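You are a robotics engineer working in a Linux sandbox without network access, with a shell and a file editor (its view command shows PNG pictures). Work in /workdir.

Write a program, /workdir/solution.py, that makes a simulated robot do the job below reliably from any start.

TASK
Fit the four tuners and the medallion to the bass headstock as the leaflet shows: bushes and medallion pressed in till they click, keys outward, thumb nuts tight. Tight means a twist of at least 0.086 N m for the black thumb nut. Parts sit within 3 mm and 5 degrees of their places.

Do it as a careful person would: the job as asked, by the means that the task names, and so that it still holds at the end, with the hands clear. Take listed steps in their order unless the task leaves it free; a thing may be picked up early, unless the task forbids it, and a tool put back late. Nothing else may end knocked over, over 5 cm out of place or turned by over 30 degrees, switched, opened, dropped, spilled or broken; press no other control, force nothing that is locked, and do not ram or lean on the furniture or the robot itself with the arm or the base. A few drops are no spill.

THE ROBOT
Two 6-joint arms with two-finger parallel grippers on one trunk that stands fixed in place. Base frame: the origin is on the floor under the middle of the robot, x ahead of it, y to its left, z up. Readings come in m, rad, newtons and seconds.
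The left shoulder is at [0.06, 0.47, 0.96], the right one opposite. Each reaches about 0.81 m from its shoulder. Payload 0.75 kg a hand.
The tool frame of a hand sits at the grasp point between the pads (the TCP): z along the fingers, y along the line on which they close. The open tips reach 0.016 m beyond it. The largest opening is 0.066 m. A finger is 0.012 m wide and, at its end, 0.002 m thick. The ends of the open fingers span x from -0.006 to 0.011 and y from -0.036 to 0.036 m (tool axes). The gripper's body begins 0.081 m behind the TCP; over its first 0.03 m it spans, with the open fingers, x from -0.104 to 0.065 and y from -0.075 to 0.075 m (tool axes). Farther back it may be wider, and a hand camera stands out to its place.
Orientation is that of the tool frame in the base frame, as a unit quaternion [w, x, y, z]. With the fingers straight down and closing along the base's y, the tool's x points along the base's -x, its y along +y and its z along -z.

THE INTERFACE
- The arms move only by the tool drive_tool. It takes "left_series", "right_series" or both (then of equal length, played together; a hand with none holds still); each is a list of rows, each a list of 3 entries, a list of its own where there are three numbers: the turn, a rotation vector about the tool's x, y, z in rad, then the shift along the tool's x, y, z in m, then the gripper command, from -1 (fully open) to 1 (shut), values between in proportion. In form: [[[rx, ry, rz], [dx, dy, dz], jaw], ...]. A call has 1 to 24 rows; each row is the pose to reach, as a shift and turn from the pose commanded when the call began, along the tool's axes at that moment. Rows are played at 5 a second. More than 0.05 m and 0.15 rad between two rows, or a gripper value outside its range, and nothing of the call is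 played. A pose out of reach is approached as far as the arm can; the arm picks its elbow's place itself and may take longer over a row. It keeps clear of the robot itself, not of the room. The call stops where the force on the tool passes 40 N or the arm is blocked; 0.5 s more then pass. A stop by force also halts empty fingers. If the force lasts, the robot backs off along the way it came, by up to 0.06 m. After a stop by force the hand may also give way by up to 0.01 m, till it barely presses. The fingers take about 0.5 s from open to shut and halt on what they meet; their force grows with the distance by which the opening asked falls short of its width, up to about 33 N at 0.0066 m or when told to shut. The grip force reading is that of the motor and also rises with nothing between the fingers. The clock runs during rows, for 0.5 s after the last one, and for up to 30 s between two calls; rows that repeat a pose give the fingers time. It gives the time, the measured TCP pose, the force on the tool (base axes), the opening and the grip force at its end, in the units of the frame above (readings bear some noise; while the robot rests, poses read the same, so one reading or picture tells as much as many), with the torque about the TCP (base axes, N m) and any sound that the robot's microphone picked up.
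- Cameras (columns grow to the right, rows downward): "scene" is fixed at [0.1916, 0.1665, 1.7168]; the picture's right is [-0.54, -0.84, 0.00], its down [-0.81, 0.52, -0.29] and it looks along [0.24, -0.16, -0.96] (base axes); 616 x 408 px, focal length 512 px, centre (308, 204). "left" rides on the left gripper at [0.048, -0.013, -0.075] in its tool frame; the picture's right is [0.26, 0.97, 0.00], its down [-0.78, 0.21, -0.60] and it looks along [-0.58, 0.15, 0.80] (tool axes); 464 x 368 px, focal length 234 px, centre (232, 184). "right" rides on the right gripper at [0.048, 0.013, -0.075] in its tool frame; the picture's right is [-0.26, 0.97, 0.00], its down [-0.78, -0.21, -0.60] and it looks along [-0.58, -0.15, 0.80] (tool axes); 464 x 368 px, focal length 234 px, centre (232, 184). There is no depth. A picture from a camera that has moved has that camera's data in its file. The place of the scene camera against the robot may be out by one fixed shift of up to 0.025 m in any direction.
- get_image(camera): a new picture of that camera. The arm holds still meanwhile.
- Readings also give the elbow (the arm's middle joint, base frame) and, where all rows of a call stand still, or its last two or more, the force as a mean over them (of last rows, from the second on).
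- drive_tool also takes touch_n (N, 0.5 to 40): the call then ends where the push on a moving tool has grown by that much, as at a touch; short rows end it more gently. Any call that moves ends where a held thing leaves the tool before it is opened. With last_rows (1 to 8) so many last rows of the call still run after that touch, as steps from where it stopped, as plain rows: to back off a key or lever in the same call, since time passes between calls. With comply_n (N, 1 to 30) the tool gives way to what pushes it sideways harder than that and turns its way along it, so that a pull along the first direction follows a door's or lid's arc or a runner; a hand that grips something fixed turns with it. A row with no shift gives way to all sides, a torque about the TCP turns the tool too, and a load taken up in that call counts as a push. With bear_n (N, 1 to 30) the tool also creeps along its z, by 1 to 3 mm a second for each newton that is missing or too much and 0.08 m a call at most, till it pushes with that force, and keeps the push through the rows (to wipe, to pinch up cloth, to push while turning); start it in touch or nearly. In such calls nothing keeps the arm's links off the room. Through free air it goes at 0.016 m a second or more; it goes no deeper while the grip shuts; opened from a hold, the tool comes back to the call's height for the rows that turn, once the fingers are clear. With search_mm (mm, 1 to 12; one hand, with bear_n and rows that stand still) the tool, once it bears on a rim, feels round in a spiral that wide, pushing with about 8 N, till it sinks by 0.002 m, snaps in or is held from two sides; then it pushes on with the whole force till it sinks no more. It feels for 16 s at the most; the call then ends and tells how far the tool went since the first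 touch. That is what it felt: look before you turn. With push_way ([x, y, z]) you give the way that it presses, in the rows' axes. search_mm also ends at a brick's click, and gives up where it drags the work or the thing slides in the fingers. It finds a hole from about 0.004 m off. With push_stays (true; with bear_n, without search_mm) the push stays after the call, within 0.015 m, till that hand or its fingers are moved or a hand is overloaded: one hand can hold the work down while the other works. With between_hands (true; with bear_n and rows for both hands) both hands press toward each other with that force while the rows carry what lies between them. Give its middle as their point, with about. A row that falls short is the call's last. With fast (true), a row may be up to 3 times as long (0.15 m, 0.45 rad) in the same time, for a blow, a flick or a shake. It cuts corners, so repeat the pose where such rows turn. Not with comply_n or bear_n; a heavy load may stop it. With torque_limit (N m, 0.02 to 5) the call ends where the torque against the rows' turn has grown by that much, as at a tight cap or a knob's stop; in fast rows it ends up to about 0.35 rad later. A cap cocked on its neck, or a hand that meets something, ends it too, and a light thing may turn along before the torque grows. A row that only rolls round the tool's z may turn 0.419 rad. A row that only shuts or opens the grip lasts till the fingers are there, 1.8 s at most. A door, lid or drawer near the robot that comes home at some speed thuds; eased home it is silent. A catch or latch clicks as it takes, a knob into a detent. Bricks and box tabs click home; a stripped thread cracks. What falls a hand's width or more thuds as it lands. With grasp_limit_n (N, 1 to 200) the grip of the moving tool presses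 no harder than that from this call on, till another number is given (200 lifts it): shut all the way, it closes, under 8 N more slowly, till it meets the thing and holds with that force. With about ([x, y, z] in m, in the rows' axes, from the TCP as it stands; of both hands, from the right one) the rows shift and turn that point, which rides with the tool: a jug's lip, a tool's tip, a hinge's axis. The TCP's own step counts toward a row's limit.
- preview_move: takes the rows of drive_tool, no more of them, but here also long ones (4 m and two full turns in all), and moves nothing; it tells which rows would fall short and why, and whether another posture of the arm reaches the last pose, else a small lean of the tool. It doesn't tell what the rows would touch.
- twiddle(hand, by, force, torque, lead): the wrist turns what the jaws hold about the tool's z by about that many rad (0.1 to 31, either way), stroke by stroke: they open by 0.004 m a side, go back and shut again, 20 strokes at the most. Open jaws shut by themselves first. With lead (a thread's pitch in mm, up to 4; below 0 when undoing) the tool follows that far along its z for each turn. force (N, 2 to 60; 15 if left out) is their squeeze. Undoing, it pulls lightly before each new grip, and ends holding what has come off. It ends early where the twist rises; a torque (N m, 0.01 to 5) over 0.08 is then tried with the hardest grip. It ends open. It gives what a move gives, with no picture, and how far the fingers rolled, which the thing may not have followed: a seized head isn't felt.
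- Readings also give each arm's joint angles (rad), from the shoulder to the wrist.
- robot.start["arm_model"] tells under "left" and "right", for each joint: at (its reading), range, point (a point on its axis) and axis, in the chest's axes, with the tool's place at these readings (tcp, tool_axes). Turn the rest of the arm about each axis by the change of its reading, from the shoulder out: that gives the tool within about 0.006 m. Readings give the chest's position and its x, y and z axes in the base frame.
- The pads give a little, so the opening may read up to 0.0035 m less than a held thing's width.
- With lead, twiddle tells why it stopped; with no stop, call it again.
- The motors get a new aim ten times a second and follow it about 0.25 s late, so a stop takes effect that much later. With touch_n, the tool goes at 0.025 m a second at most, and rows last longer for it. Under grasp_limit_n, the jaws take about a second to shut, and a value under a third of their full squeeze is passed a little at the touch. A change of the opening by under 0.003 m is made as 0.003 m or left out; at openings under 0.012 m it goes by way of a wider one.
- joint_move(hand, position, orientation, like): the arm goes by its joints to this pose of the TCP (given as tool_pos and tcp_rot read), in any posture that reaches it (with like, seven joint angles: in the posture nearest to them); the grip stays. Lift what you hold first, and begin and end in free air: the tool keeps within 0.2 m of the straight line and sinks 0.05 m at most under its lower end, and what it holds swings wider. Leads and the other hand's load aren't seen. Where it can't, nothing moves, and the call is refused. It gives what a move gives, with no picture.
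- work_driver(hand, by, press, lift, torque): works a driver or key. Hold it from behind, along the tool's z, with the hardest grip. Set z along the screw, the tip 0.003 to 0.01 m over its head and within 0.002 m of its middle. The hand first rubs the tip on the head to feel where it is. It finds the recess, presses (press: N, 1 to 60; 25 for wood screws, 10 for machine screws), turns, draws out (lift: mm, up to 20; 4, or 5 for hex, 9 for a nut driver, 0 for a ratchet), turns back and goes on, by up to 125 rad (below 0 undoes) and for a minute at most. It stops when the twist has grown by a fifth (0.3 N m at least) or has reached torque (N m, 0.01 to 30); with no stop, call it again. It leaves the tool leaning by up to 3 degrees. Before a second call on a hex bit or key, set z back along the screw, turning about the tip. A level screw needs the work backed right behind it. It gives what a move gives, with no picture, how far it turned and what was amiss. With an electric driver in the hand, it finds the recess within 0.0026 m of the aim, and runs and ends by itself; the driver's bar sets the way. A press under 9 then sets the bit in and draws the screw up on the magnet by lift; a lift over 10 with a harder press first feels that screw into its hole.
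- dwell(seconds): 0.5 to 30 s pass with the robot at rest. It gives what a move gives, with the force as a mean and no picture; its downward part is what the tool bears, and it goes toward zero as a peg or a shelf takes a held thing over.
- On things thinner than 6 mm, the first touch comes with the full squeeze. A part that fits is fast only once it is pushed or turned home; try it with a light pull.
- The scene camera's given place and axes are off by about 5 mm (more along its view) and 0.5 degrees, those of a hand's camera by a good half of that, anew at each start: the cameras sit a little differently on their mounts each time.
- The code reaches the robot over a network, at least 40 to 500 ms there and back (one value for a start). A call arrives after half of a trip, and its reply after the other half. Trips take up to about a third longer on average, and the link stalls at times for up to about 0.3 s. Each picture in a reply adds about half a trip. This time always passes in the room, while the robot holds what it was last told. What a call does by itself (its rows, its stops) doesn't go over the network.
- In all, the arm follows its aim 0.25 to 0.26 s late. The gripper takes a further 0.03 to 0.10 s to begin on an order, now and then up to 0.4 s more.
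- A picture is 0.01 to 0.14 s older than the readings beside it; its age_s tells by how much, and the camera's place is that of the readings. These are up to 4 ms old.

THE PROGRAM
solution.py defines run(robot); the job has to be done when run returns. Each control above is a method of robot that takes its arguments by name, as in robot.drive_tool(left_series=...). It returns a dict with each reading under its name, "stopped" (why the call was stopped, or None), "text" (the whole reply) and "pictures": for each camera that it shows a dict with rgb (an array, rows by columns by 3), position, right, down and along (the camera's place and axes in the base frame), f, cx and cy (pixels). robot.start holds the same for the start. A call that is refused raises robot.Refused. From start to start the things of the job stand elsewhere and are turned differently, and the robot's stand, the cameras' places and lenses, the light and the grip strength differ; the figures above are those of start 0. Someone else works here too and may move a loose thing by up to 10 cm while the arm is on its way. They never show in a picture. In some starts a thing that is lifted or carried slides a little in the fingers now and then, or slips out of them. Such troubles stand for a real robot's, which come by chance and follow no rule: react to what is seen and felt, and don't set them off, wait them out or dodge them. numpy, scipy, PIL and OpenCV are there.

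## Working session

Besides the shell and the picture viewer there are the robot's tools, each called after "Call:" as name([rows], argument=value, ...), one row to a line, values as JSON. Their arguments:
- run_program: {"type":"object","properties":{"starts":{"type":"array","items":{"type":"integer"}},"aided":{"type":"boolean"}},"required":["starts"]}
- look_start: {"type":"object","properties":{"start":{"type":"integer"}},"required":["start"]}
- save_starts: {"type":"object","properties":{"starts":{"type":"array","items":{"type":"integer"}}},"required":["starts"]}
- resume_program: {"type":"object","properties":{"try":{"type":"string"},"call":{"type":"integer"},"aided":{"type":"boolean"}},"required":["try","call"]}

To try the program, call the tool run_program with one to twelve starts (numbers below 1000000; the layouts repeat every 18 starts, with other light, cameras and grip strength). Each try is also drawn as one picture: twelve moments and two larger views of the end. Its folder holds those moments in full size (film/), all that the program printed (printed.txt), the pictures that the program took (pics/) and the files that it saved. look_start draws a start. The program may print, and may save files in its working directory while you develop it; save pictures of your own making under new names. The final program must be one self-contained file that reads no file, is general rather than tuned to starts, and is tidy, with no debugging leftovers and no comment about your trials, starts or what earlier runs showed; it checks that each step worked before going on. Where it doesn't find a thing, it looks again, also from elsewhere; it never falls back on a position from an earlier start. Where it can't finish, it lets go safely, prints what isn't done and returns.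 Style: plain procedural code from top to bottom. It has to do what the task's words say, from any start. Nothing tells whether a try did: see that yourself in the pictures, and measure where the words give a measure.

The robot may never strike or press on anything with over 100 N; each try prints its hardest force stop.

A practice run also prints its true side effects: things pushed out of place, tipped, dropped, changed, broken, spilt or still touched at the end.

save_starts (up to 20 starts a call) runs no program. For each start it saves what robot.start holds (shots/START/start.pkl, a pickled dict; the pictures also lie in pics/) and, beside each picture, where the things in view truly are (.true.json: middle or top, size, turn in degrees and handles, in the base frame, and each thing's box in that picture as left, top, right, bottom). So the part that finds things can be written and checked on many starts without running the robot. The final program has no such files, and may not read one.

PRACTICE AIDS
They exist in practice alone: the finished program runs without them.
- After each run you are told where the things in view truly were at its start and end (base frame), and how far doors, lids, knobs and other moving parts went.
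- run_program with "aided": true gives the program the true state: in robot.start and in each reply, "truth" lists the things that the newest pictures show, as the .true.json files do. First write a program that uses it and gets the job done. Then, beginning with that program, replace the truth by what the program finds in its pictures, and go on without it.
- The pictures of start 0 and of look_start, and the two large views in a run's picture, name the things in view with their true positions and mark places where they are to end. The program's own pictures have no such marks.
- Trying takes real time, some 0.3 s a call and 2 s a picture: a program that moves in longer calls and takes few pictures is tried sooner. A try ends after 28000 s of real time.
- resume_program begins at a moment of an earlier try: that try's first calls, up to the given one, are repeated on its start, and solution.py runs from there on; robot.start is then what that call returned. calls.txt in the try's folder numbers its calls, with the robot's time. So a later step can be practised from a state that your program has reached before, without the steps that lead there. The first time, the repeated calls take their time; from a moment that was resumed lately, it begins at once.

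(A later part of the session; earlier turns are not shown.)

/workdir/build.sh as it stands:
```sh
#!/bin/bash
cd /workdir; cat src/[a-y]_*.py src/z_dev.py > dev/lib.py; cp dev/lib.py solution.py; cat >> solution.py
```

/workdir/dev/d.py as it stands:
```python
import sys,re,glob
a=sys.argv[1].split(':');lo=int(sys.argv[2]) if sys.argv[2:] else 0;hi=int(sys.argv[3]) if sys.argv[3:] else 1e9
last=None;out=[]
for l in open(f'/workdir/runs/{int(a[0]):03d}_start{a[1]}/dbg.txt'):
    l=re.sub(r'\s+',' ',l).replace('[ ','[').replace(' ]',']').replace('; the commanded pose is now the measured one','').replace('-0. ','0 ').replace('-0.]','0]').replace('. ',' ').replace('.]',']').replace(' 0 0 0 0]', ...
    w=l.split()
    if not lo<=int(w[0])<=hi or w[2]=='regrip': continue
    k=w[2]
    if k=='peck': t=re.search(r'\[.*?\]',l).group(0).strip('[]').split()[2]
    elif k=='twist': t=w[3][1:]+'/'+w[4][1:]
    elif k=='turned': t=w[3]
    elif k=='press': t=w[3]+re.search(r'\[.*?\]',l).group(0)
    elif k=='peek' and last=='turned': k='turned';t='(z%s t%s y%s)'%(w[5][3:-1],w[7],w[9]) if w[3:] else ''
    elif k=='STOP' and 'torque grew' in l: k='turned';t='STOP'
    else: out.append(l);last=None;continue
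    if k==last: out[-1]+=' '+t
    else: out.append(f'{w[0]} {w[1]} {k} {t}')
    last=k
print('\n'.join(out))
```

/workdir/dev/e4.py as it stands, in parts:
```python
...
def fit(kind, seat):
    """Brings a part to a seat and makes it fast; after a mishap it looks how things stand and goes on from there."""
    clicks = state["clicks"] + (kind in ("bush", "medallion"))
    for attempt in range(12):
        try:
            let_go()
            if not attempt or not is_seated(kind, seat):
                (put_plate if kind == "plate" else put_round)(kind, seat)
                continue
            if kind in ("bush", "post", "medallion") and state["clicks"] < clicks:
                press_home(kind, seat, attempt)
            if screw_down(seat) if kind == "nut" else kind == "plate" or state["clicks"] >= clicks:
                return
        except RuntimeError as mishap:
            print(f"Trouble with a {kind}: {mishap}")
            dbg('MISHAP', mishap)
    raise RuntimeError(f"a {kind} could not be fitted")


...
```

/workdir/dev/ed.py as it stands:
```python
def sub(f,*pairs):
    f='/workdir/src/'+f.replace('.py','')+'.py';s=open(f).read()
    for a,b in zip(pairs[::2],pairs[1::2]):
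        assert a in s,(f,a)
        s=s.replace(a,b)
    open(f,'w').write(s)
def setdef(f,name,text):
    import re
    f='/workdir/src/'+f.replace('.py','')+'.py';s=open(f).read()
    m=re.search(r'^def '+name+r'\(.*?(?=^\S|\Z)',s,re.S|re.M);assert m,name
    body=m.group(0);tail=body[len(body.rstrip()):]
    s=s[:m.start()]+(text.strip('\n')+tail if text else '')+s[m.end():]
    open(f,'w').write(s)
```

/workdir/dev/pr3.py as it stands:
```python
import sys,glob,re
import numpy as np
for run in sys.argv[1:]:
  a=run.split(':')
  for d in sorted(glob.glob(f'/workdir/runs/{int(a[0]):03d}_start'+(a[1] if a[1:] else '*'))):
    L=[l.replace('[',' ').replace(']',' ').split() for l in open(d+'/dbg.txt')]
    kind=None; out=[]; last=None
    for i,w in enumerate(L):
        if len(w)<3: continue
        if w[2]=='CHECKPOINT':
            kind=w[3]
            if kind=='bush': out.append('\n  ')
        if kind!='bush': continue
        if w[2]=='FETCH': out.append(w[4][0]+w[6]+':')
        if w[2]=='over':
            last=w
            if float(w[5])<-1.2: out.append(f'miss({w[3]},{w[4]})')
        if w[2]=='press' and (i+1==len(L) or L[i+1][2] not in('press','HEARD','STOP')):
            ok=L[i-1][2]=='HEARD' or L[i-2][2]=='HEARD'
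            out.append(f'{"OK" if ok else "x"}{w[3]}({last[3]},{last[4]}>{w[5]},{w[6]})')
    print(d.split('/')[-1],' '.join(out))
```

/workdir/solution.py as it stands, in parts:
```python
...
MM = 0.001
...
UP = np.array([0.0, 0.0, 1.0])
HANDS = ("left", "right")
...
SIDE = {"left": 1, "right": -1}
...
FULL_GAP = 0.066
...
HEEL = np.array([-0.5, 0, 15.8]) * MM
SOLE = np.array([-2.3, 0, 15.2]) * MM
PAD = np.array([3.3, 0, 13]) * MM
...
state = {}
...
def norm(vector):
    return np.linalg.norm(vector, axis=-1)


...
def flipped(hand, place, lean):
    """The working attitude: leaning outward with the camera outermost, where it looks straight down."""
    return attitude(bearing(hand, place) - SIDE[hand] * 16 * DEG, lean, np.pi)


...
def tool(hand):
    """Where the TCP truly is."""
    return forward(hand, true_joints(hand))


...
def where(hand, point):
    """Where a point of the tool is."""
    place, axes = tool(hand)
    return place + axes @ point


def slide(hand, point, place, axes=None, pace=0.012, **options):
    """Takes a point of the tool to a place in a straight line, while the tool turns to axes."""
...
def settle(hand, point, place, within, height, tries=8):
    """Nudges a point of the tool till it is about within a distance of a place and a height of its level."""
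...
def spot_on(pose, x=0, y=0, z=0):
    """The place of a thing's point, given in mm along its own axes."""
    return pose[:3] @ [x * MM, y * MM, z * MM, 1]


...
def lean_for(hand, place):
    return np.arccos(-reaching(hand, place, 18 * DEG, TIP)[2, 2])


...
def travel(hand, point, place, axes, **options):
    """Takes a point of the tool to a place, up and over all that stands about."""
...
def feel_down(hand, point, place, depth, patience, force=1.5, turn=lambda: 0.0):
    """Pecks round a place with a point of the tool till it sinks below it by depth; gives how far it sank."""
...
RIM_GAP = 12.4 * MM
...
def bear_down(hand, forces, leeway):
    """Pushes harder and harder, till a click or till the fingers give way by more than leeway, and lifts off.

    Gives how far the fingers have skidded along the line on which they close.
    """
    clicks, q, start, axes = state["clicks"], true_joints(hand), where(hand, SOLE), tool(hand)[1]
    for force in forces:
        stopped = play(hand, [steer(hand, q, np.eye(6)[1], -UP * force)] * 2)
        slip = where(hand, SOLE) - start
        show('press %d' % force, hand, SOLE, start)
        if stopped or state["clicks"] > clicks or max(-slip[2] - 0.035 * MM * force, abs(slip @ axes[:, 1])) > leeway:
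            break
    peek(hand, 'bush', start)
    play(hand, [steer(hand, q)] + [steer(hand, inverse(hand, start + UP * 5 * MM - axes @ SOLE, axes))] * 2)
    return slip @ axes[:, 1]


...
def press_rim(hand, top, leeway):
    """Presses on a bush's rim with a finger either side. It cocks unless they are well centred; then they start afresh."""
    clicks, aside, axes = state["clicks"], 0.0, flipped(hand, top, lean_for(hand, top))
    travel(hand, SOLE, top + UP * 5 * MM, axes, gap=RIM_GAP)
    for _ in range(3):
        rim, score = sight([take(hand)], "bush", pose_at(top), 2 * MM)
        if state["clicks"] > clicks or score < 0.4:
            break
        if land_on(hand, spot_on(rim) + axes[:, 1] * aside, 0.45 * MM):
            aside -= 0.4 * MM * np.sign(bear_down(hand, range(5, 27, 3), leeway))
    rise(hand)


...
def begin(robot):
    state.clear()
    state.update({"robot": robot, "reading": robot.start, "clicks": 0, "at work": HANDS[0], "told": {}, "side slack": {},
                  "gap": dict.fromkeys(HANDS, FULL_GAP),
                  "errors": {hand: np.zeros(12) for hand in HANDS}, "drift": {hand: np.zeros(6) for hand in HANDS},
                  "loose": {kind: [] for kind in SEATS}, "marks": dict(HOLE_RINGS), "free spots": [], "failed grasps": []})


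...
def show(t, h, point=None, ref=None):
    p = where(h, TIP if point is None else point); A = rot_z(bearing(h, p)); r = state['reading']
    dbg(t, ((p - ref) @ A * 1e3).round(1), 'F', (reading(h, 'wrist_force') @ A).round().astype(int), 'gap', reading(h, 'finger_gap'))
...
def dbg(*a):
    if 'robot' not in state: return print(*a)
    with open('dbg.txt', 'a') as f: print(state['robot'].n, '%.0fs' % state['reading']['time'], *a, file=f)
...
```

```bash
cd /workdir; for f in runs/0[4-6]*/dbg.txt; do awk -v r=${f:5:12} '/CHECKPOINT/{k=$4} /left the tool/ && /STOP/{print r,k,$1,"row",$7,"prev:",p} {if($3!="STOP")p=$3}' $f; done | sed 's#/d[bg]* # #; s#/ # #; s/_start/:/' | tr '\n' ';'; echo; python dev/d.py 68:128 1170 1200 | cut -c1-150; python dev/d.py 68:130 1405 1440 | cut -c1-150; cat src/j_post.py src/i_nut.py
```

```text
041:1 nut 918 row 10 prev: regrip;041:1 nut 983 row 24 prev: regrip;041:1 nut 1023 row 2 prev: twist;046:17 nut 1097 row 19 prev: regrip;046:18 plate 371 row 4 prev: hold;046:18 post 1207 row 5 prev: hold;046:23 bush 123 row 3 prev: press;048:26 nut 914 row 23 prev: regrip;048:26 post 1312 row 6 prev: hold;048:27 post 1309 row 8 prev: hold;048:29 plate 479 row 5 prev: hold;051:28  345 row 3 prev: TEST;051:28  404 row 3 prev: TEST;051:28  450 row 3 prev: TEST;051:28  484 row 3 prev: TEST;051:28  498 row 3 prev: TEST;051:28  533 row 3 prev: TEST;051:28  580 row 3 prev: TEST;051:28  641 row 3 prev: TEST;051:28  733 row 3 prev: TEST;051:28  780 row 3 prev: TEST;051:28  874 row 3 prev: TEST;052:23 bush 141 row 4 prev: sight1;053:25 bush 369 row 1 prev: over;053:25 bush 388 row 1 prev: over;053:25 bush 435 row 1 prev: shut7;053:25 bush 453 row 1 prev: shut7;053:25 bush 474 row 1 prev: over;053:25 bush 502 row 1 prev: shut7;053:28 bush 253 row 1 prev: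 shut7;053:28 bush 310 row 1 prev: over;053:28 bush 327 row 1 prev: over;053:28 bush 388 row 1 prev: shut16;053:28 bush 409 row 1 prev: shut7;055:28 bush 417 row 2 prev: TEST;056:28 bush 651 row 3 prev: TEST;063:32 plate 1199 row 5 prev: hold;063:33 plate 414 row 4 prev: hold;063:33 nut 787 row 18 prev: regrip;063:33 nut 796 row 12 prev: regrip;063:33 nut 842 row 17 prev: regrip;063:33 nut 953 row 8 prev: regrip;063:33 nut 1025 row 18 prev: regrip;063:33 nut 1044 row 17 prev: regrip;063:33 nut 1085 row 24 prev: regrip;063:33 nut 1127 row 24 prev: regrip;063:33 nut 1138 row 18 prev: regrip;063:33 nut 1147 row 19 prev: regrip;063:33 nut 1179 row 19 prev: regrip;063:33 nut 1193 row 13 prev: regrip;063:33 nut 1209 row 13 prev: regrip;063:33 nut 1330 row 15 prev: regrip;063:33 nut 1379 row 19 prev: regrip;063:33 nut 1388 row 15 prev: regrip;063:33 nut 1452 row 15 prev: regrip;063:33 nut 1495 row 14 prev: regrip;063:33 nut 1503 row 15 prev: regrip;063:33 nut 1514 row 17 prev: regrip;063:33 nut 1549 row 16 prev: regrip;063:34 nut 1061 row 18 prev: regrip;063:34 nut 1084 row 18 prev: regrip;063:39 nut 1194 row 22 prev: regrip;063:39 nut 1269 row 18 prev: regrip;063:39 nut 1280 row 18 prev: regrip;063:39 nut 1289 row 18 prev: regrip;063:39 nut 1336 row 23 prev: regrip;063:39 nut 1351 row 24 prev: regrip;063:39 nut 1361 row 14 prev: regrip;063:39 nut 1371 row 15 prev: regrip;063:39 nut 1380 row 7 prev: regrip;063:39 nut 1389 row 19 prev: regrip;063:39 nut 1429 row 23 prev: regrip;063:39 nut 1438 row 17 prev: regrip;063:39 nut 1484 row 24 prev: regrip;063:39 nut 1508 row 22 prev: regrip;063:39 nut 1521 row 21 prev: regrip;063:39 nut 1532 row 5 prev: regrip;063:39 nut 1576 row 16 prev: regrip;063:39 nut 1605 row 21 prev: regrip;063:39 nut 1666 row 3 prev: regrip;063:39 nut 1682 row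 10 prev: regrip;063:39 nut 1693 row 3 prev: regrip;063:39 nut 1761 row 24 prev: regrip;063:39 nut 1771 row 20 prev: regrip;063:39 nut 1785 row 20 prev: regrip;063:39 nut 1796 row 8 prev: regrip;063:39 nut 1839 row 24 prev: regrip;063:39 nut 1857 row 8 prev: regrip;063:39 nut 1865 row 16 prev: regrip;063:39 nut 1877 row 21 prev: regrip;063:39 nut 1888 row 8 prev: regrip;063:39 nut 1898 row 12 prev: regrip;063:39 nut 1914 row 15 prev: regrip;063:39 nut 1952 row 24 prev: regrip;063:39 nut 1961 row 20 prev: regrip;063:39 nut 1971 row 14 prev: regrip;063:39 nut 1983 row 20 prev: regrip;063:39 nut 2020 row 6 prev: regrip;063:39 nut 2053 row 1 prev: head;063:39 nut 2093 row 23 prev: regrip;063:39 nut 2102 row 18 prev: regrip;063:39 nut 2113 row 8 prev: regrip;063:39 nut 2128 row 7 prev: regrip;063:39 nut 2140 row 7 prev: regrip;063:39 nut 2164 row 15 prev: regrip;063:42 nut 928 row 11 prev: hold;066:100 plate 598 row 3 prev: at;066:103 plate 607 row 10 prev: NOTE;066:107 plate 450 row 4 prev: hold;066:107 nut 1042 row 24 prev: regrip;067:101 plate 159 row 4 prev: hold;067:105 plate 195 row 6 prev: hold;067:113 plate 128 row 6 prev: hold;068:120 plate 501 row 6 prev: hold;068:121 plate 540 row 4 prev: hold;068:121 post 1534 row 5 prev: hold;068:121 post 1587 row 6 prev: hold;068:124 post 1101 row 6 prev: hold;068:125 plate 519 row 5 prev: hold;
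1170 1966s peck 0.9 0.3 0 0.5 -0.9 -2.7 -2.7 -3.3 -3.7 -4.5 -4.9 -5.8 -6.3 -6.6 -7.3 -8.8 -9.4 -10.4 -10.3 -11.1 -13.5 -13.1 -13.6 -14.4 -14.6
1195 1998s HEARD pop
1195 1998s peck -15 -15.9
1197 2000s hold [0 0.1 0 0 0 -0.2] 0.8 tilt 0.8 gap 0.0212
1197 2000s askew 3.6
1198 2002s HEARD snap
1415 2721s swing [0.4 0 -1.4] 0.42
1417 2723s hold [0 0 0 0 0 -0.2] 0.74 tilt 0.9 gap 0.0211
1417 2723s head [-0.7 -0.9 0 0 0 -0.1] 0.77
1419 2727s dab 0 0
1420 2729s peck 0.8 -1.2 -4.5 -5.1 -5.9 -8.6 -11.5 -11.3 -13.3
1429 2743s HEARD pop
1429 2743s peck -14.4 -15.7
1431 2744s hold [0 -0.1 0 0 0 -0.2] 0.73 tilt 1.2 gap 0.0211
1431 2744s askew 2.1
1432 2746s HEARD snap
1440 2756s head [-0.1 -0.7] 0.77
1440 2756s sight3 [-0.3 -0.4 -0.7 0 0 0] 0.6
1440 2756s sight3 [-1 -0.9 1.6 0 0 0] 0.33
1440 2756s placed 0.67
1440 2756s CHECKPOINT post


# ---------------------------------------------------------------- the string posts

DABS = [[(0, 0), (-1.5, 0)], [(-0.5, 0), (-2, 0), (1, 0)], [(-0.5, 0.8), (-0.5, -0.8)], [(-0.5, -0.8), (-1.5, 0.8)]]


def post_profile(ray, outward):
    """The outline of an upright post, seen along a ray, as far as the fingers leave it free."""
    ahead = ray * [1, 1, 0] / norm(ray[:2])
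    across = np.cross(ahead, UP) * np.sign(np.cross(ahead, UP) @ outward)
    edges = [(1, 10.8, z) for z in range(9)] + [(side, 6.6, z) for side in (1, -1) for z in np.r_[18:33, 43:49:0.5]]
    sides = [[(side * radius * across - z * UP) * MM, side * across, UP, ANY] for side, radius, z in edges]
    foot, gear = ring(6.3, ANY, z=-49), ring(10.8, ANY)
    return np.r_[sides, foot[foot[:, 1] @ ahead < 0], gear[(gear[:, 1] @ ahead > 0) & (gear[:, 1] @ across > 0)]]


def check_swing(hand, held, leeway):
    """Gives a post's pose in the tool frame, anew if the other hand's camera shows it swung by more than leeway."""
    other, top = other_than(hand), where(hand, spot_on(held))
    outward = rot_z(np.arctan2(*tool(hand)[1][1::-1, 2]))[:, 0]
    guesses = np.mgrid[-4:4.1:0.4, -3:3.1:1.5, -25:25:0.4].reshape(3, -1).T
    shifts = guesses[:, :2] @ [outward, UP] * MM
    turns = Rotation.from_rotvec(guesses[:, 2:] * np.cross(outward, UP) * DEG).as_matrix()
    scores = 0
    try:
        look_from_side(other, top - UP * 0.02)
        for height in (26, 17, 8):
            slide(hand, spot_on(held), top + UP * height * MM)
            shot, here = {**take(other), "slack": state["side slack"][other]}, where(hand, spot_on(held))
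            shape = post_profile(here - camera(shot)[0], outward)
            pixels, onward = (project(shot, camera(shot), here + shifts[:, None] + points @ turns.transpose(0, 2, 1))
                              for points in (shape[:, 0], shape[:, 0] + shape[:, 2] * 1e-4))
            scores -= np.mean(edges_at(shot, pixels) * np.exp(-2j * np.angle((onward - pixels) @ [1, 1j])), 1).real
            LOG[-1]['post'] = (here, outward)
    finally:
        park(other)
    dbg('swing', guesses[scores.argmax()], round(scores.max() / 3, 2), truth('post', here))
    seen = pose_at(spot_on(held), tool(hand)[1].T @ turns[scores.argmax()])
    return seen if norm(seen[:3, 2] - held[:3, 2]) > leeway else held


def lower_post(hand, held, place, attempt):
    """Dabs a post's foot on a few spots till it drops into its bush, and lowers it there; gives how far it sank."""
    foot, axes = spot_on(held, z=-LENGTHS["post"]), flipped(hand, place, np.arccos(-held[2, 2]))
    for x, y in DABS[attempt % len(DABS)]:
        spot = place + flipped(hand, place, 0) @ [x, y, 0] * MM
        slide(hand, foot, spot + UP * 4 * MM, axes)
        settle(hand, foot, spot + UP * 2.5 * MM, 0.5 * MM, 1.2 * MM, 3)
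        dbg('dab', x, y)
        if feel_down(hand, foot, spot, 5 * MM, 3) > 3.5 * MM:
            return feel_down(hand, foot, np.r_[where(hand, foot)[:2], place[2]], DEPTHS["post"] * MM, 8, PUSHES["post"])
        nudge(hand, foot, UP * 4 * MM)
        peek(hand, 'post', spot)
    return 0.0


# ---------------------------------------------------------------- the thumb nuts

NUT_GAP = 0.031
ROLL_LIMIT = 2.75
ROLL_STIFFNESS = 8.0
THREAD = 37.0
TWIST = 0.21


def stroke(hand, angle):
    """Rolls the hand about the line from the wrist to the pads; tells whether the nut withstood that."""
    centre, axes = where(hand, PAD), tool(hand)[1]
    line_of_roll = (PAD + UP * HAND_LENGTH) / norm(PAD + UP * HAND_LENGTH)
    frames = [axes @ rot(line_of_roll * part) for part in np.linspace(0, angle, int(angle / 0.135) + 2)]
    aims = [steer(hand, inverse(hand, centre - frame @ PAD, frame), 0, -2 * UP) for frame in frames]
    return bool(play(hand, aims, torque_limit=0.025 + 0.12 * np.arccos(-axes[2, 2])))


def regrip(hand, place, roll, squeeze, heading=0.0):
    """Lets go of a nut, rolls the hand above it and takes hold again, as upright as the reach allows."""
    lean = np.arccos(-reaching(hand, place, 8 * DEG, PAD, 0.582)[2, 2])
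    axes = attitude(bearing(hand, place) + heading, lean, roll)
    above = steer(hand, inverse(hand, place + UP * 0.016 - axes @ PAD, axes))
    set_gap(hand, NUT_GAP)
    play(hand, [np.r_[above[:5], aim(hand)[5]]] * 2 + [above])
    slide(hand, PAD, place, axes, 0.008)
    settle(hand, PAD, place, 0.7 * MM, 1 * MM)
    if set_gap(hand, 0, grasp_limit_n=squeeze) < 12 * MM:
        raise RuntimeError("the nut is not on its stud")
    show('regrip lean %.0f' % (lean / DEG), hand, PAD, place)


def is_tight(hand, place):
    """Twists a nut about its own axis in small steps; tells whether it stands firm against that."""
    regrip(hand, place, 0.0, 200, 0.3)
    centre, axes = where(hand, PAD), tool(hand)[1]
    twist, firm = 0.0, 0
    for _ in range(30):
        turned = rotvec(axes @ tool(hand)[1].T)[2]
        frame = rot_z(-turned - TWIST / ROLL_STIFFNESS * (1.2 if twist > 0.85 * TWIST else 1.5)) @ axes
        q = inverse(hand, centre - frame @ PAD, frame)
        if turned > 0.6 or play(hand, [steer(hand, q, (q - true_joints(hand)) * np.eye(6)[0])] * 2):
            return False
        twist = (q[5] - true_joints(hand)[5]) * ROLL_STIFFNESS
        dbg('twist %.2f %.2f %.3f' % (twist, -reading(hand, 'ft_torque')[2], turned))
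        firm += twist > 0.75 * TWIST
        if firm == 5:
            return True
    return False


def screw_down(seat):
    """Turns a nut down to its seat, stroke by stroke; tells whether it has got tight.

    The first strokes start with both pads level, so that the nut meets its thread straight.
    """
    top = spot_on(state["head"], *seat)
    hand = min(HANDS, key=lambda hand: norm(top - SHOULDER[hand]))
    top = spot_on(head_in(look_at(hand, top, 0.135), seat), *seat)
    travel(hand, PAD, top + UP * 0.015, flipped(hand, top, lean_for(hand, top)), gap=NUT_GAP)
    turned = state["turned"]
    for _ in range(22):
        half = np.clip((THREAD - turned) / 2, 0.6, ROLL_LIMIT)
        first, last = (-0.25, 0.3) if turned < 0.8 else (-0.25, half) if turned < 1.5 else (-half, half)
        place = top - UP * (0.7 + 4.8 * min(turned / THREAD, 1)) * MM
        regrip(hand, place, first, 14)
        stopped = stroke(hand, last - first)
        turned = state["turned"] = turned + true_joints(hand)[5] - first
        show('turned %.1f' % turned, hand, PAD, place)
        peek(hand, 'nut', place)
        if (turned > THREAD - 0.3 or stopped and turned > THREAD / 2) and is_tight(hand, place):
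            set_gap(hand, NUT_GAP)
            peek(hand, 'nut', place)
            rise(hand)
            return True
    return False
```

```bash
cd /workdir; cat dev/ed.py | head -30; cat > /tmp/e.py <<'E'
from ed import *
setdef('g_bush','land_on','''def shy_from(hand, skid):
    """Aims later presses a little away from the side to which the fingers have skidded."""
    state["aside"][hand] = np.clip(state["aside"][hand] - np.clip(skid, -0.25 * MM, 0.25 * MM), -0.9 * MM, 0.9 * MM)


def land_on(hand, top, within):
    """Sets the fingertips lightly on a top; tells whether within a distance of it, on the line on which they close."""
    for _ in range(4):
        spot = top + tool(hand)[1][:, 1] * state["aside"][hand]
        settle(hand, SOLE, spot + UP * 2.2 * MM, within * 0.8, 0.8 * MM)
        is_borne = feel_down(hand, SOLE, spot, 3 * within, 2) < 3 * within
        miss = (where(hand, SOLE) - spot) * [1, 1, 0] @ tool(hand)[1]
        show('over', hand, SOLE, top)
        if not is_borne:
            shy_from(hand, miss[1])
        elif norm(miss * [0.45, 1, 0.45]) < within:
            return True
        slide(hand, SOLE, where(hand, SOLE) + UP * 3 * MM)
    return False
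''')
sub('g_bush','''    """Pushes harder and harder, till a click or till the fingers give way by more than leeway, and lifts off.

    Gives how far the fingers have skidded along the line on which they close.
    """
''','''    """Pushes harder and harder, till a click or till the fingers give way by more than leeway, and lifts off."""
''','''    return slip @ axes[:, 1]
''','''    if state["clicks"] <= clicks:
        shy_from(hand, slip @ axes[:, 1])
    dbg('aside %.2f' % (state["aside"][hand] / MM))
''','''    clicks, aside, axes = state["clicks"], 0.0, flipped(hand, top, lean_for(hand, top))
    travel(hand, SOLE, top + UP * 5 * MM, axes, gap=RIM_GAP)
''','''    clicks = state["clicks"]
    travel(hand, SOLE, top + UP * 5 * MM, flipped(hand, top, lean_for(hand, top)), gap=RIM_GAP)
''','''        if land_on(hand, spot_on(rim) + axes[:, 1] * aside, 0.45 * MM):
            aside -= 0.4 * MM * np.sign(bear_down(hand, range(5, 27, 3), leeway))
''','''        if land_on(hand, spot_on(rim), 0.45 * MM):
            bear_down(hand, range(5, 27, 3), leeway)
''')
sub('a_kin','SOLE = np.array([-2.3, 0, 15.2]) * MM','SOLE = np.array([-2.7, 0, 15.2]) * MM')
sub('m_job','''"gap": dict.fromkeys(HANDS, FULL_GAP),
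''','''"gap": dict.fromkeys(HANDS, FULL_GAP), "aside": {hand: -0.3 * MM * SIDE[hand] for hand in HANDS},
''')
E
cd dev; PYTHONPATH=. python /tmp/e.py && cd .. && cat dev/x_b.py && ./build.sh < dev/x_b.py && python -m py_compile solution.py && grep -n '"aside"' solution.py
```

```text
def sub(f,*pairs):
    f='/workdir/src/'+f.replace('.py','')+'.py';s=open(f).read()
    for a,b in zip(pairs[::2],pairs[1::2]):
        assert a in s,(f,a)
        s=s.replace(a,b)
    open(f,'w').write(s)
def setdef(f,name,text):
    import re
    f='/workdir/src/'+f.replace('.py','')+'.py';s=open(f).read()
    m=re.search(r'^def '+name+r'\(.*?(?=^\S|\Z)',s,re.S|re.M);assert m,name
    body=m.group(0);tail=body[len(body.rstrip()):]
    s=s[:m.start()]+(text.strip('\n')+tail if text else '')+s[m.end():]
    open(f,'w').write(s)

def _run(robot):
    begin(robot)
    for hand in HANDS: reset_aim(hand)
    for hand in HANDS: park(hand)
    find_headstock()
    survey({'bush': 4}, np.array([0.36, 0.1, 0.75]))
    for seat in SEATS['bush']:
        checkpoint('bush'); fit('bush', seat)
        state["marks"][seat[:2]] = posed(SHAPES['bush'], seat_pose(seat, np.eye(4)))
1116:    state["aside"][hand] = np.clip(state["aside"][hand] - np.clip(skid, -0.25 * MM, 0.25 * MM), -0.9 * MM, 0.9 * MM)
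1122:        spot = top + tool(hand)[1][:, 1] * state["aside"][hand]
1148:    dbg('aside %.2f' % (state["aside"][hand] / MM))
1597:                  "gap": dict.fromkeys(HANDS, FULL_GAP), "aside": {hand: -0.3 * MM * SIDE[hand] for hand in HANDS},
```

Call:
run_program(starts=[122,130,129,104,106,37,40], aided=true)

```text
start 122: the program ran to its end; ended at 1049 s after 924 calls; force stops 0; side effects: none; picture: runs/069_start122/film.png
truly, at the start (base frame, m): tuner plate middle [0.461, 0.171, 0.746], turned -117.0 degrees; geared string post middle [0.441, -0.069, 0.769], turned -90.0 degrees; tuner plate middle [0.409, 0.295, 0.746], turned -127.0 degrees; geared string post middle [0.441, -0.123, 0.769], turned -90.0 degrees; tuner plate middle [0.591, 0.203, 0.746], turned -87.0 degrees; geared string post middle [0.441, -0.177, 0.769], turned -90.0 degrees; tuner plate middle [0.697, 0.299, 0.746], turned -47.0 degrees; geared string post middle [0.441, -0.231, 0.769], turned -90.0 degrees; brass bush middle [0.358, 0.165, 0.757], turned -92.0 degrees; black thumb nut middle [0.361, -0.07, 0.766], turned -90.0 degrees; brass bush middle [0.368, 0.115, 0.757], turned -98.0 degrees; black thumb nut middle [0.361, -0.12, 0.766], turned -90.0 degrees; brass bush middle [0.361, 0.08, 0.757], turned -90.0 degrees; black thumb nut middle [0.361, -0.17, 0.766], turned -90.0 degrees; brass bush middle [0.353, 0.016, 0.757], turned -89.0 degrees; black thumb nut middle [0.361, -0.22, 0.766], turned -90.0 degrees
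truly, at the end (base frame, m): tuner plate middle [0.461, 0.171, 0.746], turned -117.0 degrees; geared string post middle [0.441, -0.069, 0.769], turned -90.0 degrees; tuner plate middle [0.409, 0.295, 0.746], turned -127.0 degrees; geared string post middle [0.441, -0.177, 0.769], turned -90.0 degrees; geared string post middle [0.441, -0.231, 0.769], turned -90.0 degrees; brass bush middle [0.512, 0.108, 0.78], turned -85.0 degrees; black thumb nut middle [0.361, -0.07, 0.766], turned -90.0 degrees; black thumb nut middle [0.361, -0.12, 0.766], turned -90.0 degrees; brass bush middle [0.512, 0.038, 0.78], turned -86.0 degrees; black thumb nut middle [0.361, -0.17, 0.766], turned -90.0 degrees; brass bush middle [0.554, 0.018, 0.78], turned -49.0 degrees; black thumb nut middle [0.361, -0.22, 0.766], turned -90.0 degrees; tuner leaflet middle [0.712, -0.062, 0.873], turned -87.0 degrees

start 130: the program ran to its end; ended at 538 s after 348 calls; force stops 0; side effects: none; picture: runs/069_start130/film.png
truly, at the start (base frame, m): tuner plate middle [0.46, 0.17, 0.746], turned -61.0 degrees; geared string post middle [0.441, -0.069, 0.769], turned -90.0 degrees; tuner plate middle [0.473, 0.306, 0.746], turned -94.0 degrees; geared string post middle [0.441, -0.123, 0.769], turned -90.0 degrees; tuner plate middle [0.576, 0.202, 0.746], turned -75.0 degrees; geared string post middle [0.441, -0.177, 0.769], turned -90.0 degrees; tuner plate middle [0.614, 0.349, 0.746], turned -57.0 degrees; geared string post middle [0.441, -0.231, 0.769], turned -90.0 degrees; brass bush middle [0.349, 0.189, 0.757], turned -89.0 degrees; black thumb nut middle [0.361, -0.07, 0.766], turned -90.0 degrees; brass bush middle [0.361, 0.13, 0.757], turned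 -90.0 degrees; black thumb nut middle [0.361, -0.12, 0.766], turned -90.0 degrees; brass bush middle [0.365, 0.096, 0.757], turned -93.0 degrees; black thumb nut middle [0.361, -0.17, 0.766], turned -90.0 degrees; brass bush middle [0.361, 0.03, 0.757], turned -90.0 degrees; black thumb nut middle [0.361, -0.22, 0.766], turned -90.0 degrees
truly, at the end (base frame, m): tuner plate middle [0.46, 0.17, 0.746], turned -61.0 degrees; geared string post middle [0.441, -0.069, 0.769], turned -90.0 degrees; geared string post middle [0.441, -0.123, 0.769], turned -90.0 degrees; geared string post middle [0.441, -0.177, 0.769], turned -90.0 degrees; tuner plate middle [0.614, 0.349, 0.746], turned -57.0 degrees; geared string post middle [0.441, -0.231, 0.769], turned -90.0 degrees; brass bush middle [0.512, 0.108, 0.78], turned -86.0 degrees; black thumb nut middle [0.361, -0.07, 0.766], turned -90.0 degrees; black thumb nut middle [0.361, -0.12, 0.766], turned -90.0 degrees; brass bush middle [0.512, 0.038, 0.78], turned -83.0 degrees; black thumb nut middle [0.361, -0.17, 0.766], turned -90.0 degrees; brass bush middle [0.554, 0.018, 0.78], turned -74.0 degrees; black thumb nut middle [0.361, -0.22, 0.766], turned -90.0 degrees; round blue medallion middle [0.361, -0.02, 0.757], turned -90.0 degrees; tuner leaflet middle [0.741, 0.074, 0.873], turned -89.0 degrees

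start 129: the program ran to its end; ended at 547 s after 491 calls; force stops 0; side effects: none; picture: runs/069_start129/film.png
truly, at the start (base frame, m): tuner plate middle [0.456, 0.178, 0.746], turned -79.0 degrees; geared string post middle [0.441, -0.069, 0.769], turned -90.0 degrees; tuner plate middle [0.464, 0.287, 0.746], turned -81.0 degrees; geared string post middle [0.441, -0.123, 0.769], turned -90.0 degrees; tuner plate middle [0.58, 0.207, 0.746], turned -89.0 degrees; geared string post middle [0.441, -0.177, 0.769], turned -90.0 degrees; tuner plate middle [0.685, 0.312, 0.746], turned -72.0 degrees; geared string post middle [0.441, -0.231, 0.769], turned -90.0 degrees; brass bush middle [0.354, 0.195, 0.757], turned -90.0 degrees; black thumb nut middle [0.361, -0.07, 0.766], turned -90.0 degrees; brass bush middle [0.358, 0.155, 0.757], turned -105.0 degrees; black thumb nut middle [0.361, -0.12, 0.766], turned -90.0 degrees; brass bush middle [0.363, 0.112, 0.757], turned -89.0 degrees; black thumb nut middle [0.361, -0.17, 0.766], turned -90.0 degrees; brass bush middle [0.355, 0.048, 0.757], turned -86.0 degrees; black thumb nut middle [0.361, -0.22, 0.766], turned -90.0 degrees
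truly, at the end (base frame, m): tuner plate middle [0.456, 0.178, 0.746], turned -79.0 degrees; geared string post middle [0.441, -0.069, 0.769], turned -90.0 degrees; tuner plate middle [0.464, 0.287, 0.746], turned -81.0 degrees; geared string post middle [0.441, -0.123, 0.769], turned -90.0 degrees; tuner plate middle [0.58, 0.207, 0.746], turned -89.0 degrees; geared string post middle [0.441, -0.177, 0.769], turned -90.0 degrees; tuner plate middle [0.685, 0.312, 0.746], turned -72.0 degrees; geared string post middle [0.441, -0.231, 0.769], turned -90.0 degrees; brass bush middle [0.512, 0.108, 0.78], turned -84.0 degrees; black thumb nut middle [0.361, -0.07, 0.766], turned -90.0 degrees; black thumb nut middle [0.361, -0.12, 0.766], turned -90.0 degrees; brass bush middle [0.512, 0.038, 0.78], turned -98.0 degrees; black thumb nut middle [0.361, -0.17, 0.766], turned -90.0 degrees; brass bush middle [0.554, 0.018, 0.78], turned -78.0 degrees; black thumb nut middle [0.361, -0.22, 0.766], turned -90.0 degrees; round blue medallion middle [0.361, -0.02, 0.757], turned -90.0 degrees

start 104: the program ran to its end; ended at 906 s after 591 calls; force stops 0; side effects: none; picture: runs/069_start104/film.png
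truly, at the start (base frame, m): tuner plate middle [0.461, 0.171, 0.746], turned -117.0 degrees; geared string post middle [0.441, -0.069, 0.769], turned -90.0 degrees; tuner plate middle [0.409, 0.295, 0.746], turned -127.0 degrees; geared string post middle [0.441, -0.123, 0.769], turned -90.0 degrees; tuner plate middle [0.591, 0.203, 0.746], turned -87.0 degrees; geared string post middle [0.441, -0.177, 0.769], turned -90.0 degrees; tuner plate middle [0.697, 0.299, 0.746], turned -47.0 degrees; geared string post middle [0.441, -0.231, 0.769], turned -90.0 degrees; brass bush middle [0.358, 0.165, 0.757], turned -92.0 degrees; black thumb nut middle [0.361, -0.07, 0.766], turned -90.0 degrees; brass bush middle [0.368, 0.115, 0.757], turned -98.0 degrees; black thumb nut middle [0.361, -0.12, 0.766], turned -90.0 degrees; brass bush middle [0.361, 0.08, 0.757], turned -90.0 degrees; black thumb nut middle [0.361, -0.17, 0.766], turned -90.0 degrees; brass bush middle [0.353, 0.016, 0.757], turned -89.0 degrees; black thumb nut middle [0.361, -0.22, 0.766], turned -90.0 degrees
truly, at the end (base frame, m): tuner plate middle [0.461, 0.171, 0.746], turned -117.0 degrees; geared string post middle [0.441, -0.069, 0.769], turned -90.0 degrees; tuner plate middle [0.409, 0.295, 0.746], turned -127.0 degrees; geared string post middle [0.441, -0.123, 0.769], turned -90.0 degrees; tuner plate middle [0.591, 0.203, 0.746], turned -87.0 degrees; geared string post middle [0.441, -0.177, 0.769], turned -90.0 degrees; tuner plate middle [0.697, 0.299, 0.746], turned -47.0 degrees; geared string post middle [0.441, -0.231, 0.769], turned -90.0 degrees; brass bush middle [0.512, 0.108, 0.78], turned -74.0 degrees; black thumb nut middle [0.361, -0.07, 0.766], turned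 -90.0 degrees; black thumb nut middle [0.361, -0.12, 0.766], turned -90.0 degrees; brass bush middle [0.512, 0.038, 0.78], turned -80.0 degrees; black thumb nut middle [0.361, -0.17, 0.766], turned -90.0 degrees; brass bush middle [0.554, 0.018, 0.78], turned -70.0 degrees; black thumb nut middle [0.361, -0.22, 0.766], turned -90.0 degrees; round blue medallion middle [0.361, -0.02, 0.757], turned -90.0 degrees

start 106: the program ran to its end; ended at 683 s after 538 calls; force stops 0; side effects: none; picture: runs/069_start106/film.png
truly, at the start (base frame, m): tuner plate middle [0.45, 0.182, 0.746], turned -67.0 degrees; geared string post middle [0.441, -0.069, 0.769], turned -90.0 degrees; tuner plate middle [0.414, 0.327, 0.746], turned -74.0 degrees; geared string post middle [0.441, -0.123, 0.769], turned -90.0 degrees; tuner plate middle [0.579, 0.196, 0.746], turned -77.0 degrees; geared string post middle [0.441, -0.177, 0.769], turned -90.0 degrees; tuner plate middle [0.579, 0.319, 0.746], turned -84.0 degrees; geared string post middle [0.441, -0.231, 0.769], turned -90.0 degrees; brass bush middle [0.354, 0.166, 0.757], turned -99.0 degrees; black thumb nut middle [0.361, -0.07, 0.766], turned -90.0 degrees; brass bush middle [0.361, 0.13, 0.757], turned -90.0 degrees; black thumb nut middle [0.361, -0.12, 0.766], turned -90.0 degrees; brass bush middle [0.361, 0.08, 0.757], turned -90.0 degrees; black thumb nut middle [0.361, -0.17, 0.766], turned -90.0 degrees; brass bush middle [0.368, 0.015, 0.757], turned -90.0 degrees; black thumb nut middle [0.361, -0.22, 0.766], turned -90.0 degrees
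truly, at the end (base frame, m): tuner plate middle [0.45, 0.182, 0.746], turned -67.0 degrees; geared string post middle [0.441, -0.069, 0.769], turned -90.0 degrees; tuner plate middle [0.414, 0.327, 0.746], turned -74.0 degrees; geared string post middle [0.441, -0.123, 0.769], turned -90.0 degrees; tuner plate middle [0.579, 0.196, 0.746], turned -77.0 degrees; geared string post middle [0.441, -0.177, 0.769], turned -90.0 degrees; tuner plate middle [0.579, 0.319, 0.746], turned -84.0 degrees; geared string post middle [0.441, -0.231, 0.769], turned -90.0 degrees; brass bush middle [0.512, 0.108, 0.78], turned -87.0 degrees; black thumb nut middle [0.361, -0.07, 0.766], turned -90.0 degrees; black thumb nut middle [0.361, -0.12, 0.766], turned -90.0 degrees; brass bush middle [0.512, 0.038, 0.78], turned -91.0 degrees; black thumb nut middle [0.361, -0.17, 0.766], turned -90.0 degrees; brass bush middle [0.554, 0.018, 0.78], turned -79.0 degrees; black thumb nut middle [0.361, -0.22, 0.766], turned -90.0 degrees; round blue medallion middle [0.361, -0.02, 0.757], turned -90.0 degrees

start 37: the program ran to its end; ended at 505 s after 400 calls; force stops 0; side effects: none; picture: runs/069_start37/film.png
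truly, at the start (base frame, m): tuner plate middle [0.461, 0.142, 0.746], turned -88.0 degrees; geared string post middle [0.441, -0.069, 0.769], turned -90.0 degrees; tuner plate middle [0.433, 0.295, 0.746], turned -68.0 degrees; geared string post middle [0.441, -0.123, 0.769], turned -90.0 degrees; tuner plate middle [0.568, 0.176, 0.746], turned -80.0 degrees; geared string post middle [0.441, -0.177, 0.769], turned -90.0 degrees; tuner plate middle [0.571, 0.329, 0.746], turned -76.0 degrees; geared string post middle [0.441, -0.231, 0.769], turned -90.0 degrees; brass bush middle [0.361, 0.18, 0.757], turned -91.0 degrees; black thumb nut middle [0.361, -0.07, 0.766], turned -90.0 degrees; brass bush middle [0.361, 0.13, 0.757], turned -90.0 degrees; black thumb nut middle [0.361, -0.12, 0.766], turned -90.0 degrees; brass bush middle [0.35, 0.097, 0.757], turned -88.0 degrees; black thumb nut middle [0.361, -0.17, 0.766], turned -90.0 degrees; brass bush middle [0.361, 0.03, 0.757], turned -90.0 degrees; black thumb nut middle [0.361, -0.22, 0.766], turned -90.0 degrees
truly, at the end (base frame, m): tuner plate middle [0.461, 0.142, 0.746], turned -88.0 degrees; geared string post middle [0.441, -0.069, 0.769], turned -90.0 degrees; tuner plate middle [0.433, 0.295, 0.746], turned -68.0 degrees; geared string post middle [0.441, -0.123, 0.769], turned -90.0 degrees; tuner plate middle [0.568, 0.176, 0.746], turned -80.0 degrees; geared string post middle [0.441, -0.177, 0.769], turned -90.0 degrees; tuner plate middle [0.571, 0.329, 0.746], turned -76.0 degrees; geared string post middle [0.441, -0.231, 0.769], turned -90.0 degrees; brass bush middle [0.512, 0.108, 0.78], turned -85.0 degrees; black thumb nut middle [0.361, -0.07, 0.766], turned -90.0 degrees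; brass bush middle [0.554, 0.088, 0.78], turned -87.0 degrees; black thumb nut middle [0.361, -0.12, 0.766], turned -90.0 degrees; brass bush middle [0.512, 0.038, 0.78], turned -90.0 degrees; black thumb nut middle [0.361, -0.17, 0.766], turned -90.0 degrees; brass bush middle [0.554, 0.018, 0.78], turned -72.0 degrees; black thumb nut middle [0.361, -0.22, 0.766], turned -90.0 degrees

start 40: the program ran to its end; ended at 512 s after 403 calls; force stops 1, the hardest at 110 N; side effects: none; picture: runs/069_start40/film.png
truly, at the start (base frame, m): tuner plate middle [0.46, 0.17, 0.746], turned -61.0 degrees; geared string post middle [0.441, -0.069, 0.769], turned -90.0 degrees; tuner plate middle [0.473, 0.305, 0.746], turned -94.0 degrees; geared string post middle [0.441, -0.123, 0.769], turned -90.0 degrees; tuner plate middle [0.576, 0.202, 0.746], turned -76.0 degrees; geared string post middle [0.441, -0.177, 0.769], turned -90.0 degrees; tuner plate middle [0.614, 0.349, 0.746], turned -57.0 degrees; geared string post middle [0.441, -0.231, 0.769], turned -90.0 degrees; brass bush middle [0.349, 0.189, 0.757], turned -89.0 degrees; black thumb nut middle [0.361, -0.07, 0.766], turned -90.0 degrees; brass bush middle [0.361, 0.13, 0.757], turned -90.0 degrees; black thumb nut middle [0.361, -0.12, 0.766], turned -90.0 degrees; brass bush middle [0.365, 0.096, 0.757], turned -93.0 degrees; black thumb nut middle [0.361, -0.17, 0.766], turned -90.0 degrees; brass bush middle [0.361, 0.03, 0.757], turned -90.0 degrees; black thumb nut middle [0.361, -0.22, 0.766], turned -90.0 degrees
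truly, at the end (base frame, m): tuner plate middle [0.46, 0.17, 0.746], turned -61.0 degrees; geared string post middle [0.441, -0.069, 0.769], turned -90.0 degrees; tuner plate middle [0.473, 0.305, 0.746], turned -94.0 degrees; geared string post middle [0.441, -0.123, 0.769], turned -90.0 degrees; tuner plate middle [0.576, 0.202, 0.746], turned -76.0 degrees; geared string post middle [0.441, -0.177, 0.769], turned -90.0 degrees; tuner plate middle [0.614, 0.349, 0.746], turned -57.0 degrees; geared string post middle [0.441, -0.231, 0.769], turned -90.0 degrees; brass bush middle [0.512, 0.108, 0.78], turned -88.0 degrees; black thumb nut middle [0.361, -0.07, 0.766], turned -90.0 degrees; brass bush middle [0.554, 0.088, 0.78], turned -90.0 degrees; black thumb nut middle [0.361, -0.12, 0.766], turned -90.0 degrees; brass bush middle [0.512, 0.038, 0.78], turned -89.0 degrees; black thumb nut middle [0.361, -0.17, 0.766], turned -90.0 degrees; brass bush middle [0.554, 0.018, 0.78], turned -59.0 degrees; black thumb nut middle [0.361, -0.22, 0.766], turned -90.0 degrees
```

```bash
cd /workdir; python dev/pr3.py 69 | cut -c1-700; grep -B14 "passed its limit" runs/069_start40/dbg.txt | cut -c1-130
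```

```text
069_start104 
   l18: miss(1.9,-1.5) x8(0.1,0.4>-0.5,-1.) miss(0.8,-0.7) x5(0.4,0.6>-0.9,-1.5) x5(0.8,0.5>-0.2,-0.9) miss(1.9,1.8) x11(0.4,0.9>-0.6,-1.1) x5(0.7,0.7>0.2,-1.) x8(-0.4,1.>-0.1,-1.) miss(-1.9,2.) OK11(0.4,0.4>-0.4,-1.9) 
   l18: x5(0.3,0.2>-8.2,-1.1) x5(0.8,0.4>0.8,-1.1) OK23(0.8,0.4>-0.2,-2.4) 
   l18: OK8(0.6,0.3>-0.4,-1.3) 
   l27: OK14(-0.2,0.6>-0.2,-2.1)
069_start106 
   l18: x11(0.4,0.5>-0.8,-1.3) OK17(0.4,0.7>0.2,-1.8) 
   l18: OK8(0.5,0.6>-0.,-1.5) 
   l18: x8(0.4,0.7>0.1,-1.) miss(0.2,1.2) miss(-1.3,2.3) miss(0.6,1.1) x5(0.3,-0.5>0.5,-1.7) miss(-0.2,-0.5) miss(-3.,-0.9) miss(-1.8,-0.3) 
   l29: l29: miss(-0.3,-3.) miss(-1.3,2.5) OK14(0.3,0.1>0.3,-1.5)
069_start122 
   l18: x8(0.4,0.2>-0.2,-0.9) x11(0.6,0.2>-0.7,-0.8) x14(0.4,0.2>-0.3,-1.1) x17(1.,0.7>0.1,-1.3) x26(0.7,0.4>-0.1,-1.) x26(0.7,0.8>-0.5,-1.6) miss(1.,1.7) x26(0.5,0.1>-0.5,-1.3) miss(-0.4,1.5) x17(0.2,0.6>-0.3,-1.4) x26(-0.,1.1>-0.3,-1.4) x26(0.5,0.7>-0.5,-1.6) x26(0.2,0.6>-0.3,-1.4) x26(0.3,0.9>-0.1,-1.6) x26(1.,0.9>-0.6,-1.7) x26(0.4,1.>-0.5,-1.5) x26(0.4,0.7>-0.5,-1.4) x26(0.2,0.5>-0.3,-1.4) x26(0.6,0.9>-0.2,-1.5) miss(0.3,1.5) miss(1.9,1.6) x26(0.9,0.3>-0.2,-1.3) 
   l18: x11(-0.2,0.4>-0.8,-1.8) OK17(0.1,0.7>0.,-2.2) 
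   l18: x8(0.3,0.6>-0.3,-0.9) OK11(0.4,1.>-0.2,-1.7) 
   l26: miss(0.7,2.6) x8(0.3,0.5>-0.3,-1.3) x8(-0.2,0.7>-0.2,-0.9) x5(-0.3,0.8>2.5,-4.1) x5(-0.1,0.8>-0.2,-0.9) OK17(0.8,0.4>-0.1,-2.1)
069_start129 
   l18: OK14(-0.1,0.>0.4,-1.5) 
   l18: OK20(-0.1,-0.>0.5,-1.5) 
   l18: x8(0.1,0.2>-0.7,-3.3) x5(0.7,0.2>-0.1,-2.9) x8(0.3,0.7>0.,-1.) OK14(0.2,0.5>0.3,-1.8) 
   l29: x8(0.4,0.4>1.7,-2.5) x8(0.5,0.2>-2.7,-3.5) x8(-0.1,0.5>-0.2,-0.8) OK14(0.8,0.7>0.4,-1.4)
069_start130 
   l18: x11(0.4,0.4>-0.1,-1.1) OK20(0.3,-0.>0.5,-1.6) 
   l18: OK11(0.2,-0.3>0.3,-1.7) 
   l18: x5(-0.1,0.7>0.2,-1.1) x5(-0.4,0.1>0.2,-1.6) OK14(-0.9,-0.1>0.3,-1.1) 
   l29: OK14(-0.5,-0.1>-0.1,-1.8)
069_start37 
   l18: OK8(1.,0.3>0.1,-1.4) 
   l18: x8(0.5,-0.1>0.4,-0.9) x11(0.4,-0.1>-5.9,-3.4) miss(-0.7,2.4) miss(1.3,1.5) OK11(-0.1,-0.3>-0.,-1.5) 
   l18: miss(-0.,-2.3) x8(0.1,-0.3>-0.7,-1.1) miss(-0.9,-0.6) OK23(-0.4,0.3>0.3,-2.) 
   l27: x14(0.1,0.8>0.2,-1.1)
069_start40 
   l18: OK17(0.6,0.3>0.4,-1.4) 
   l18: x5(-0.2,0.3>0.,-0.7) OK17(0.1,0.6>0.1,-1.6) 
   l18: OK14(0.6,-0.>0.1,-1.6) 
   l29: x5(0.4,0.4>1.4,-3.2) x5(0.9,-0.1>0.4,-3.5) OK11(-0.9,0.1>-0.3,-1.4)
280 368s peck [-0.1  0.1 -4.4] F [8 1 4] gap 0.0167
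281 368s hold [ 0.  -0.1 -0.   0.   0.   0.2] 0.96 tilt 1.8 gap 0.0167 truth [0.554, 0.018, 0.787] tilt 2 yaw -80.0
281 368s askew 0.4
290 376s head [ 0.2 -0.   0.  -0.   0.  -0.1] 0.77
290 376s sight3 [ 0.4  0.1  0.3  0.   0.  -0. ] 0.87
290 376s placed 0.87 truth [0.554, 0.018, 0.781] tilt 0 yaw -78.0
292 378s head [-0.  -0.2 -0.1  0.  -0.  -0.1] 0.78
295 381s sight1 [ 0.6  0.7 -0.  -0.  -0.   0. ] 0.95
303 393s peck [0.4 0.2 1.1] F [-9 -1  0] gap 0.0118
304 394s peck [0.6 0.  0.6] F [ 7  1 -1] gap 0.0118
305 395s peck [0.3 0.2 2.6] F [-14  -1   1] gap 0.0118
305 395s over [0.4 0.4 2.6] F [-14  -1   1] gap 0.0118
306 396s press 5 [-0.5  1.4 -3.2] F [-14  -1  10] gap 0.0118
307 396s peek truth [0.554, 0.018, 0.781] tilt 5 yaw -64.0
310 400s STOP stopped in row 3 (left hand): the force on the tool passed its limit at 110 N (the readings are from after the stop)
```

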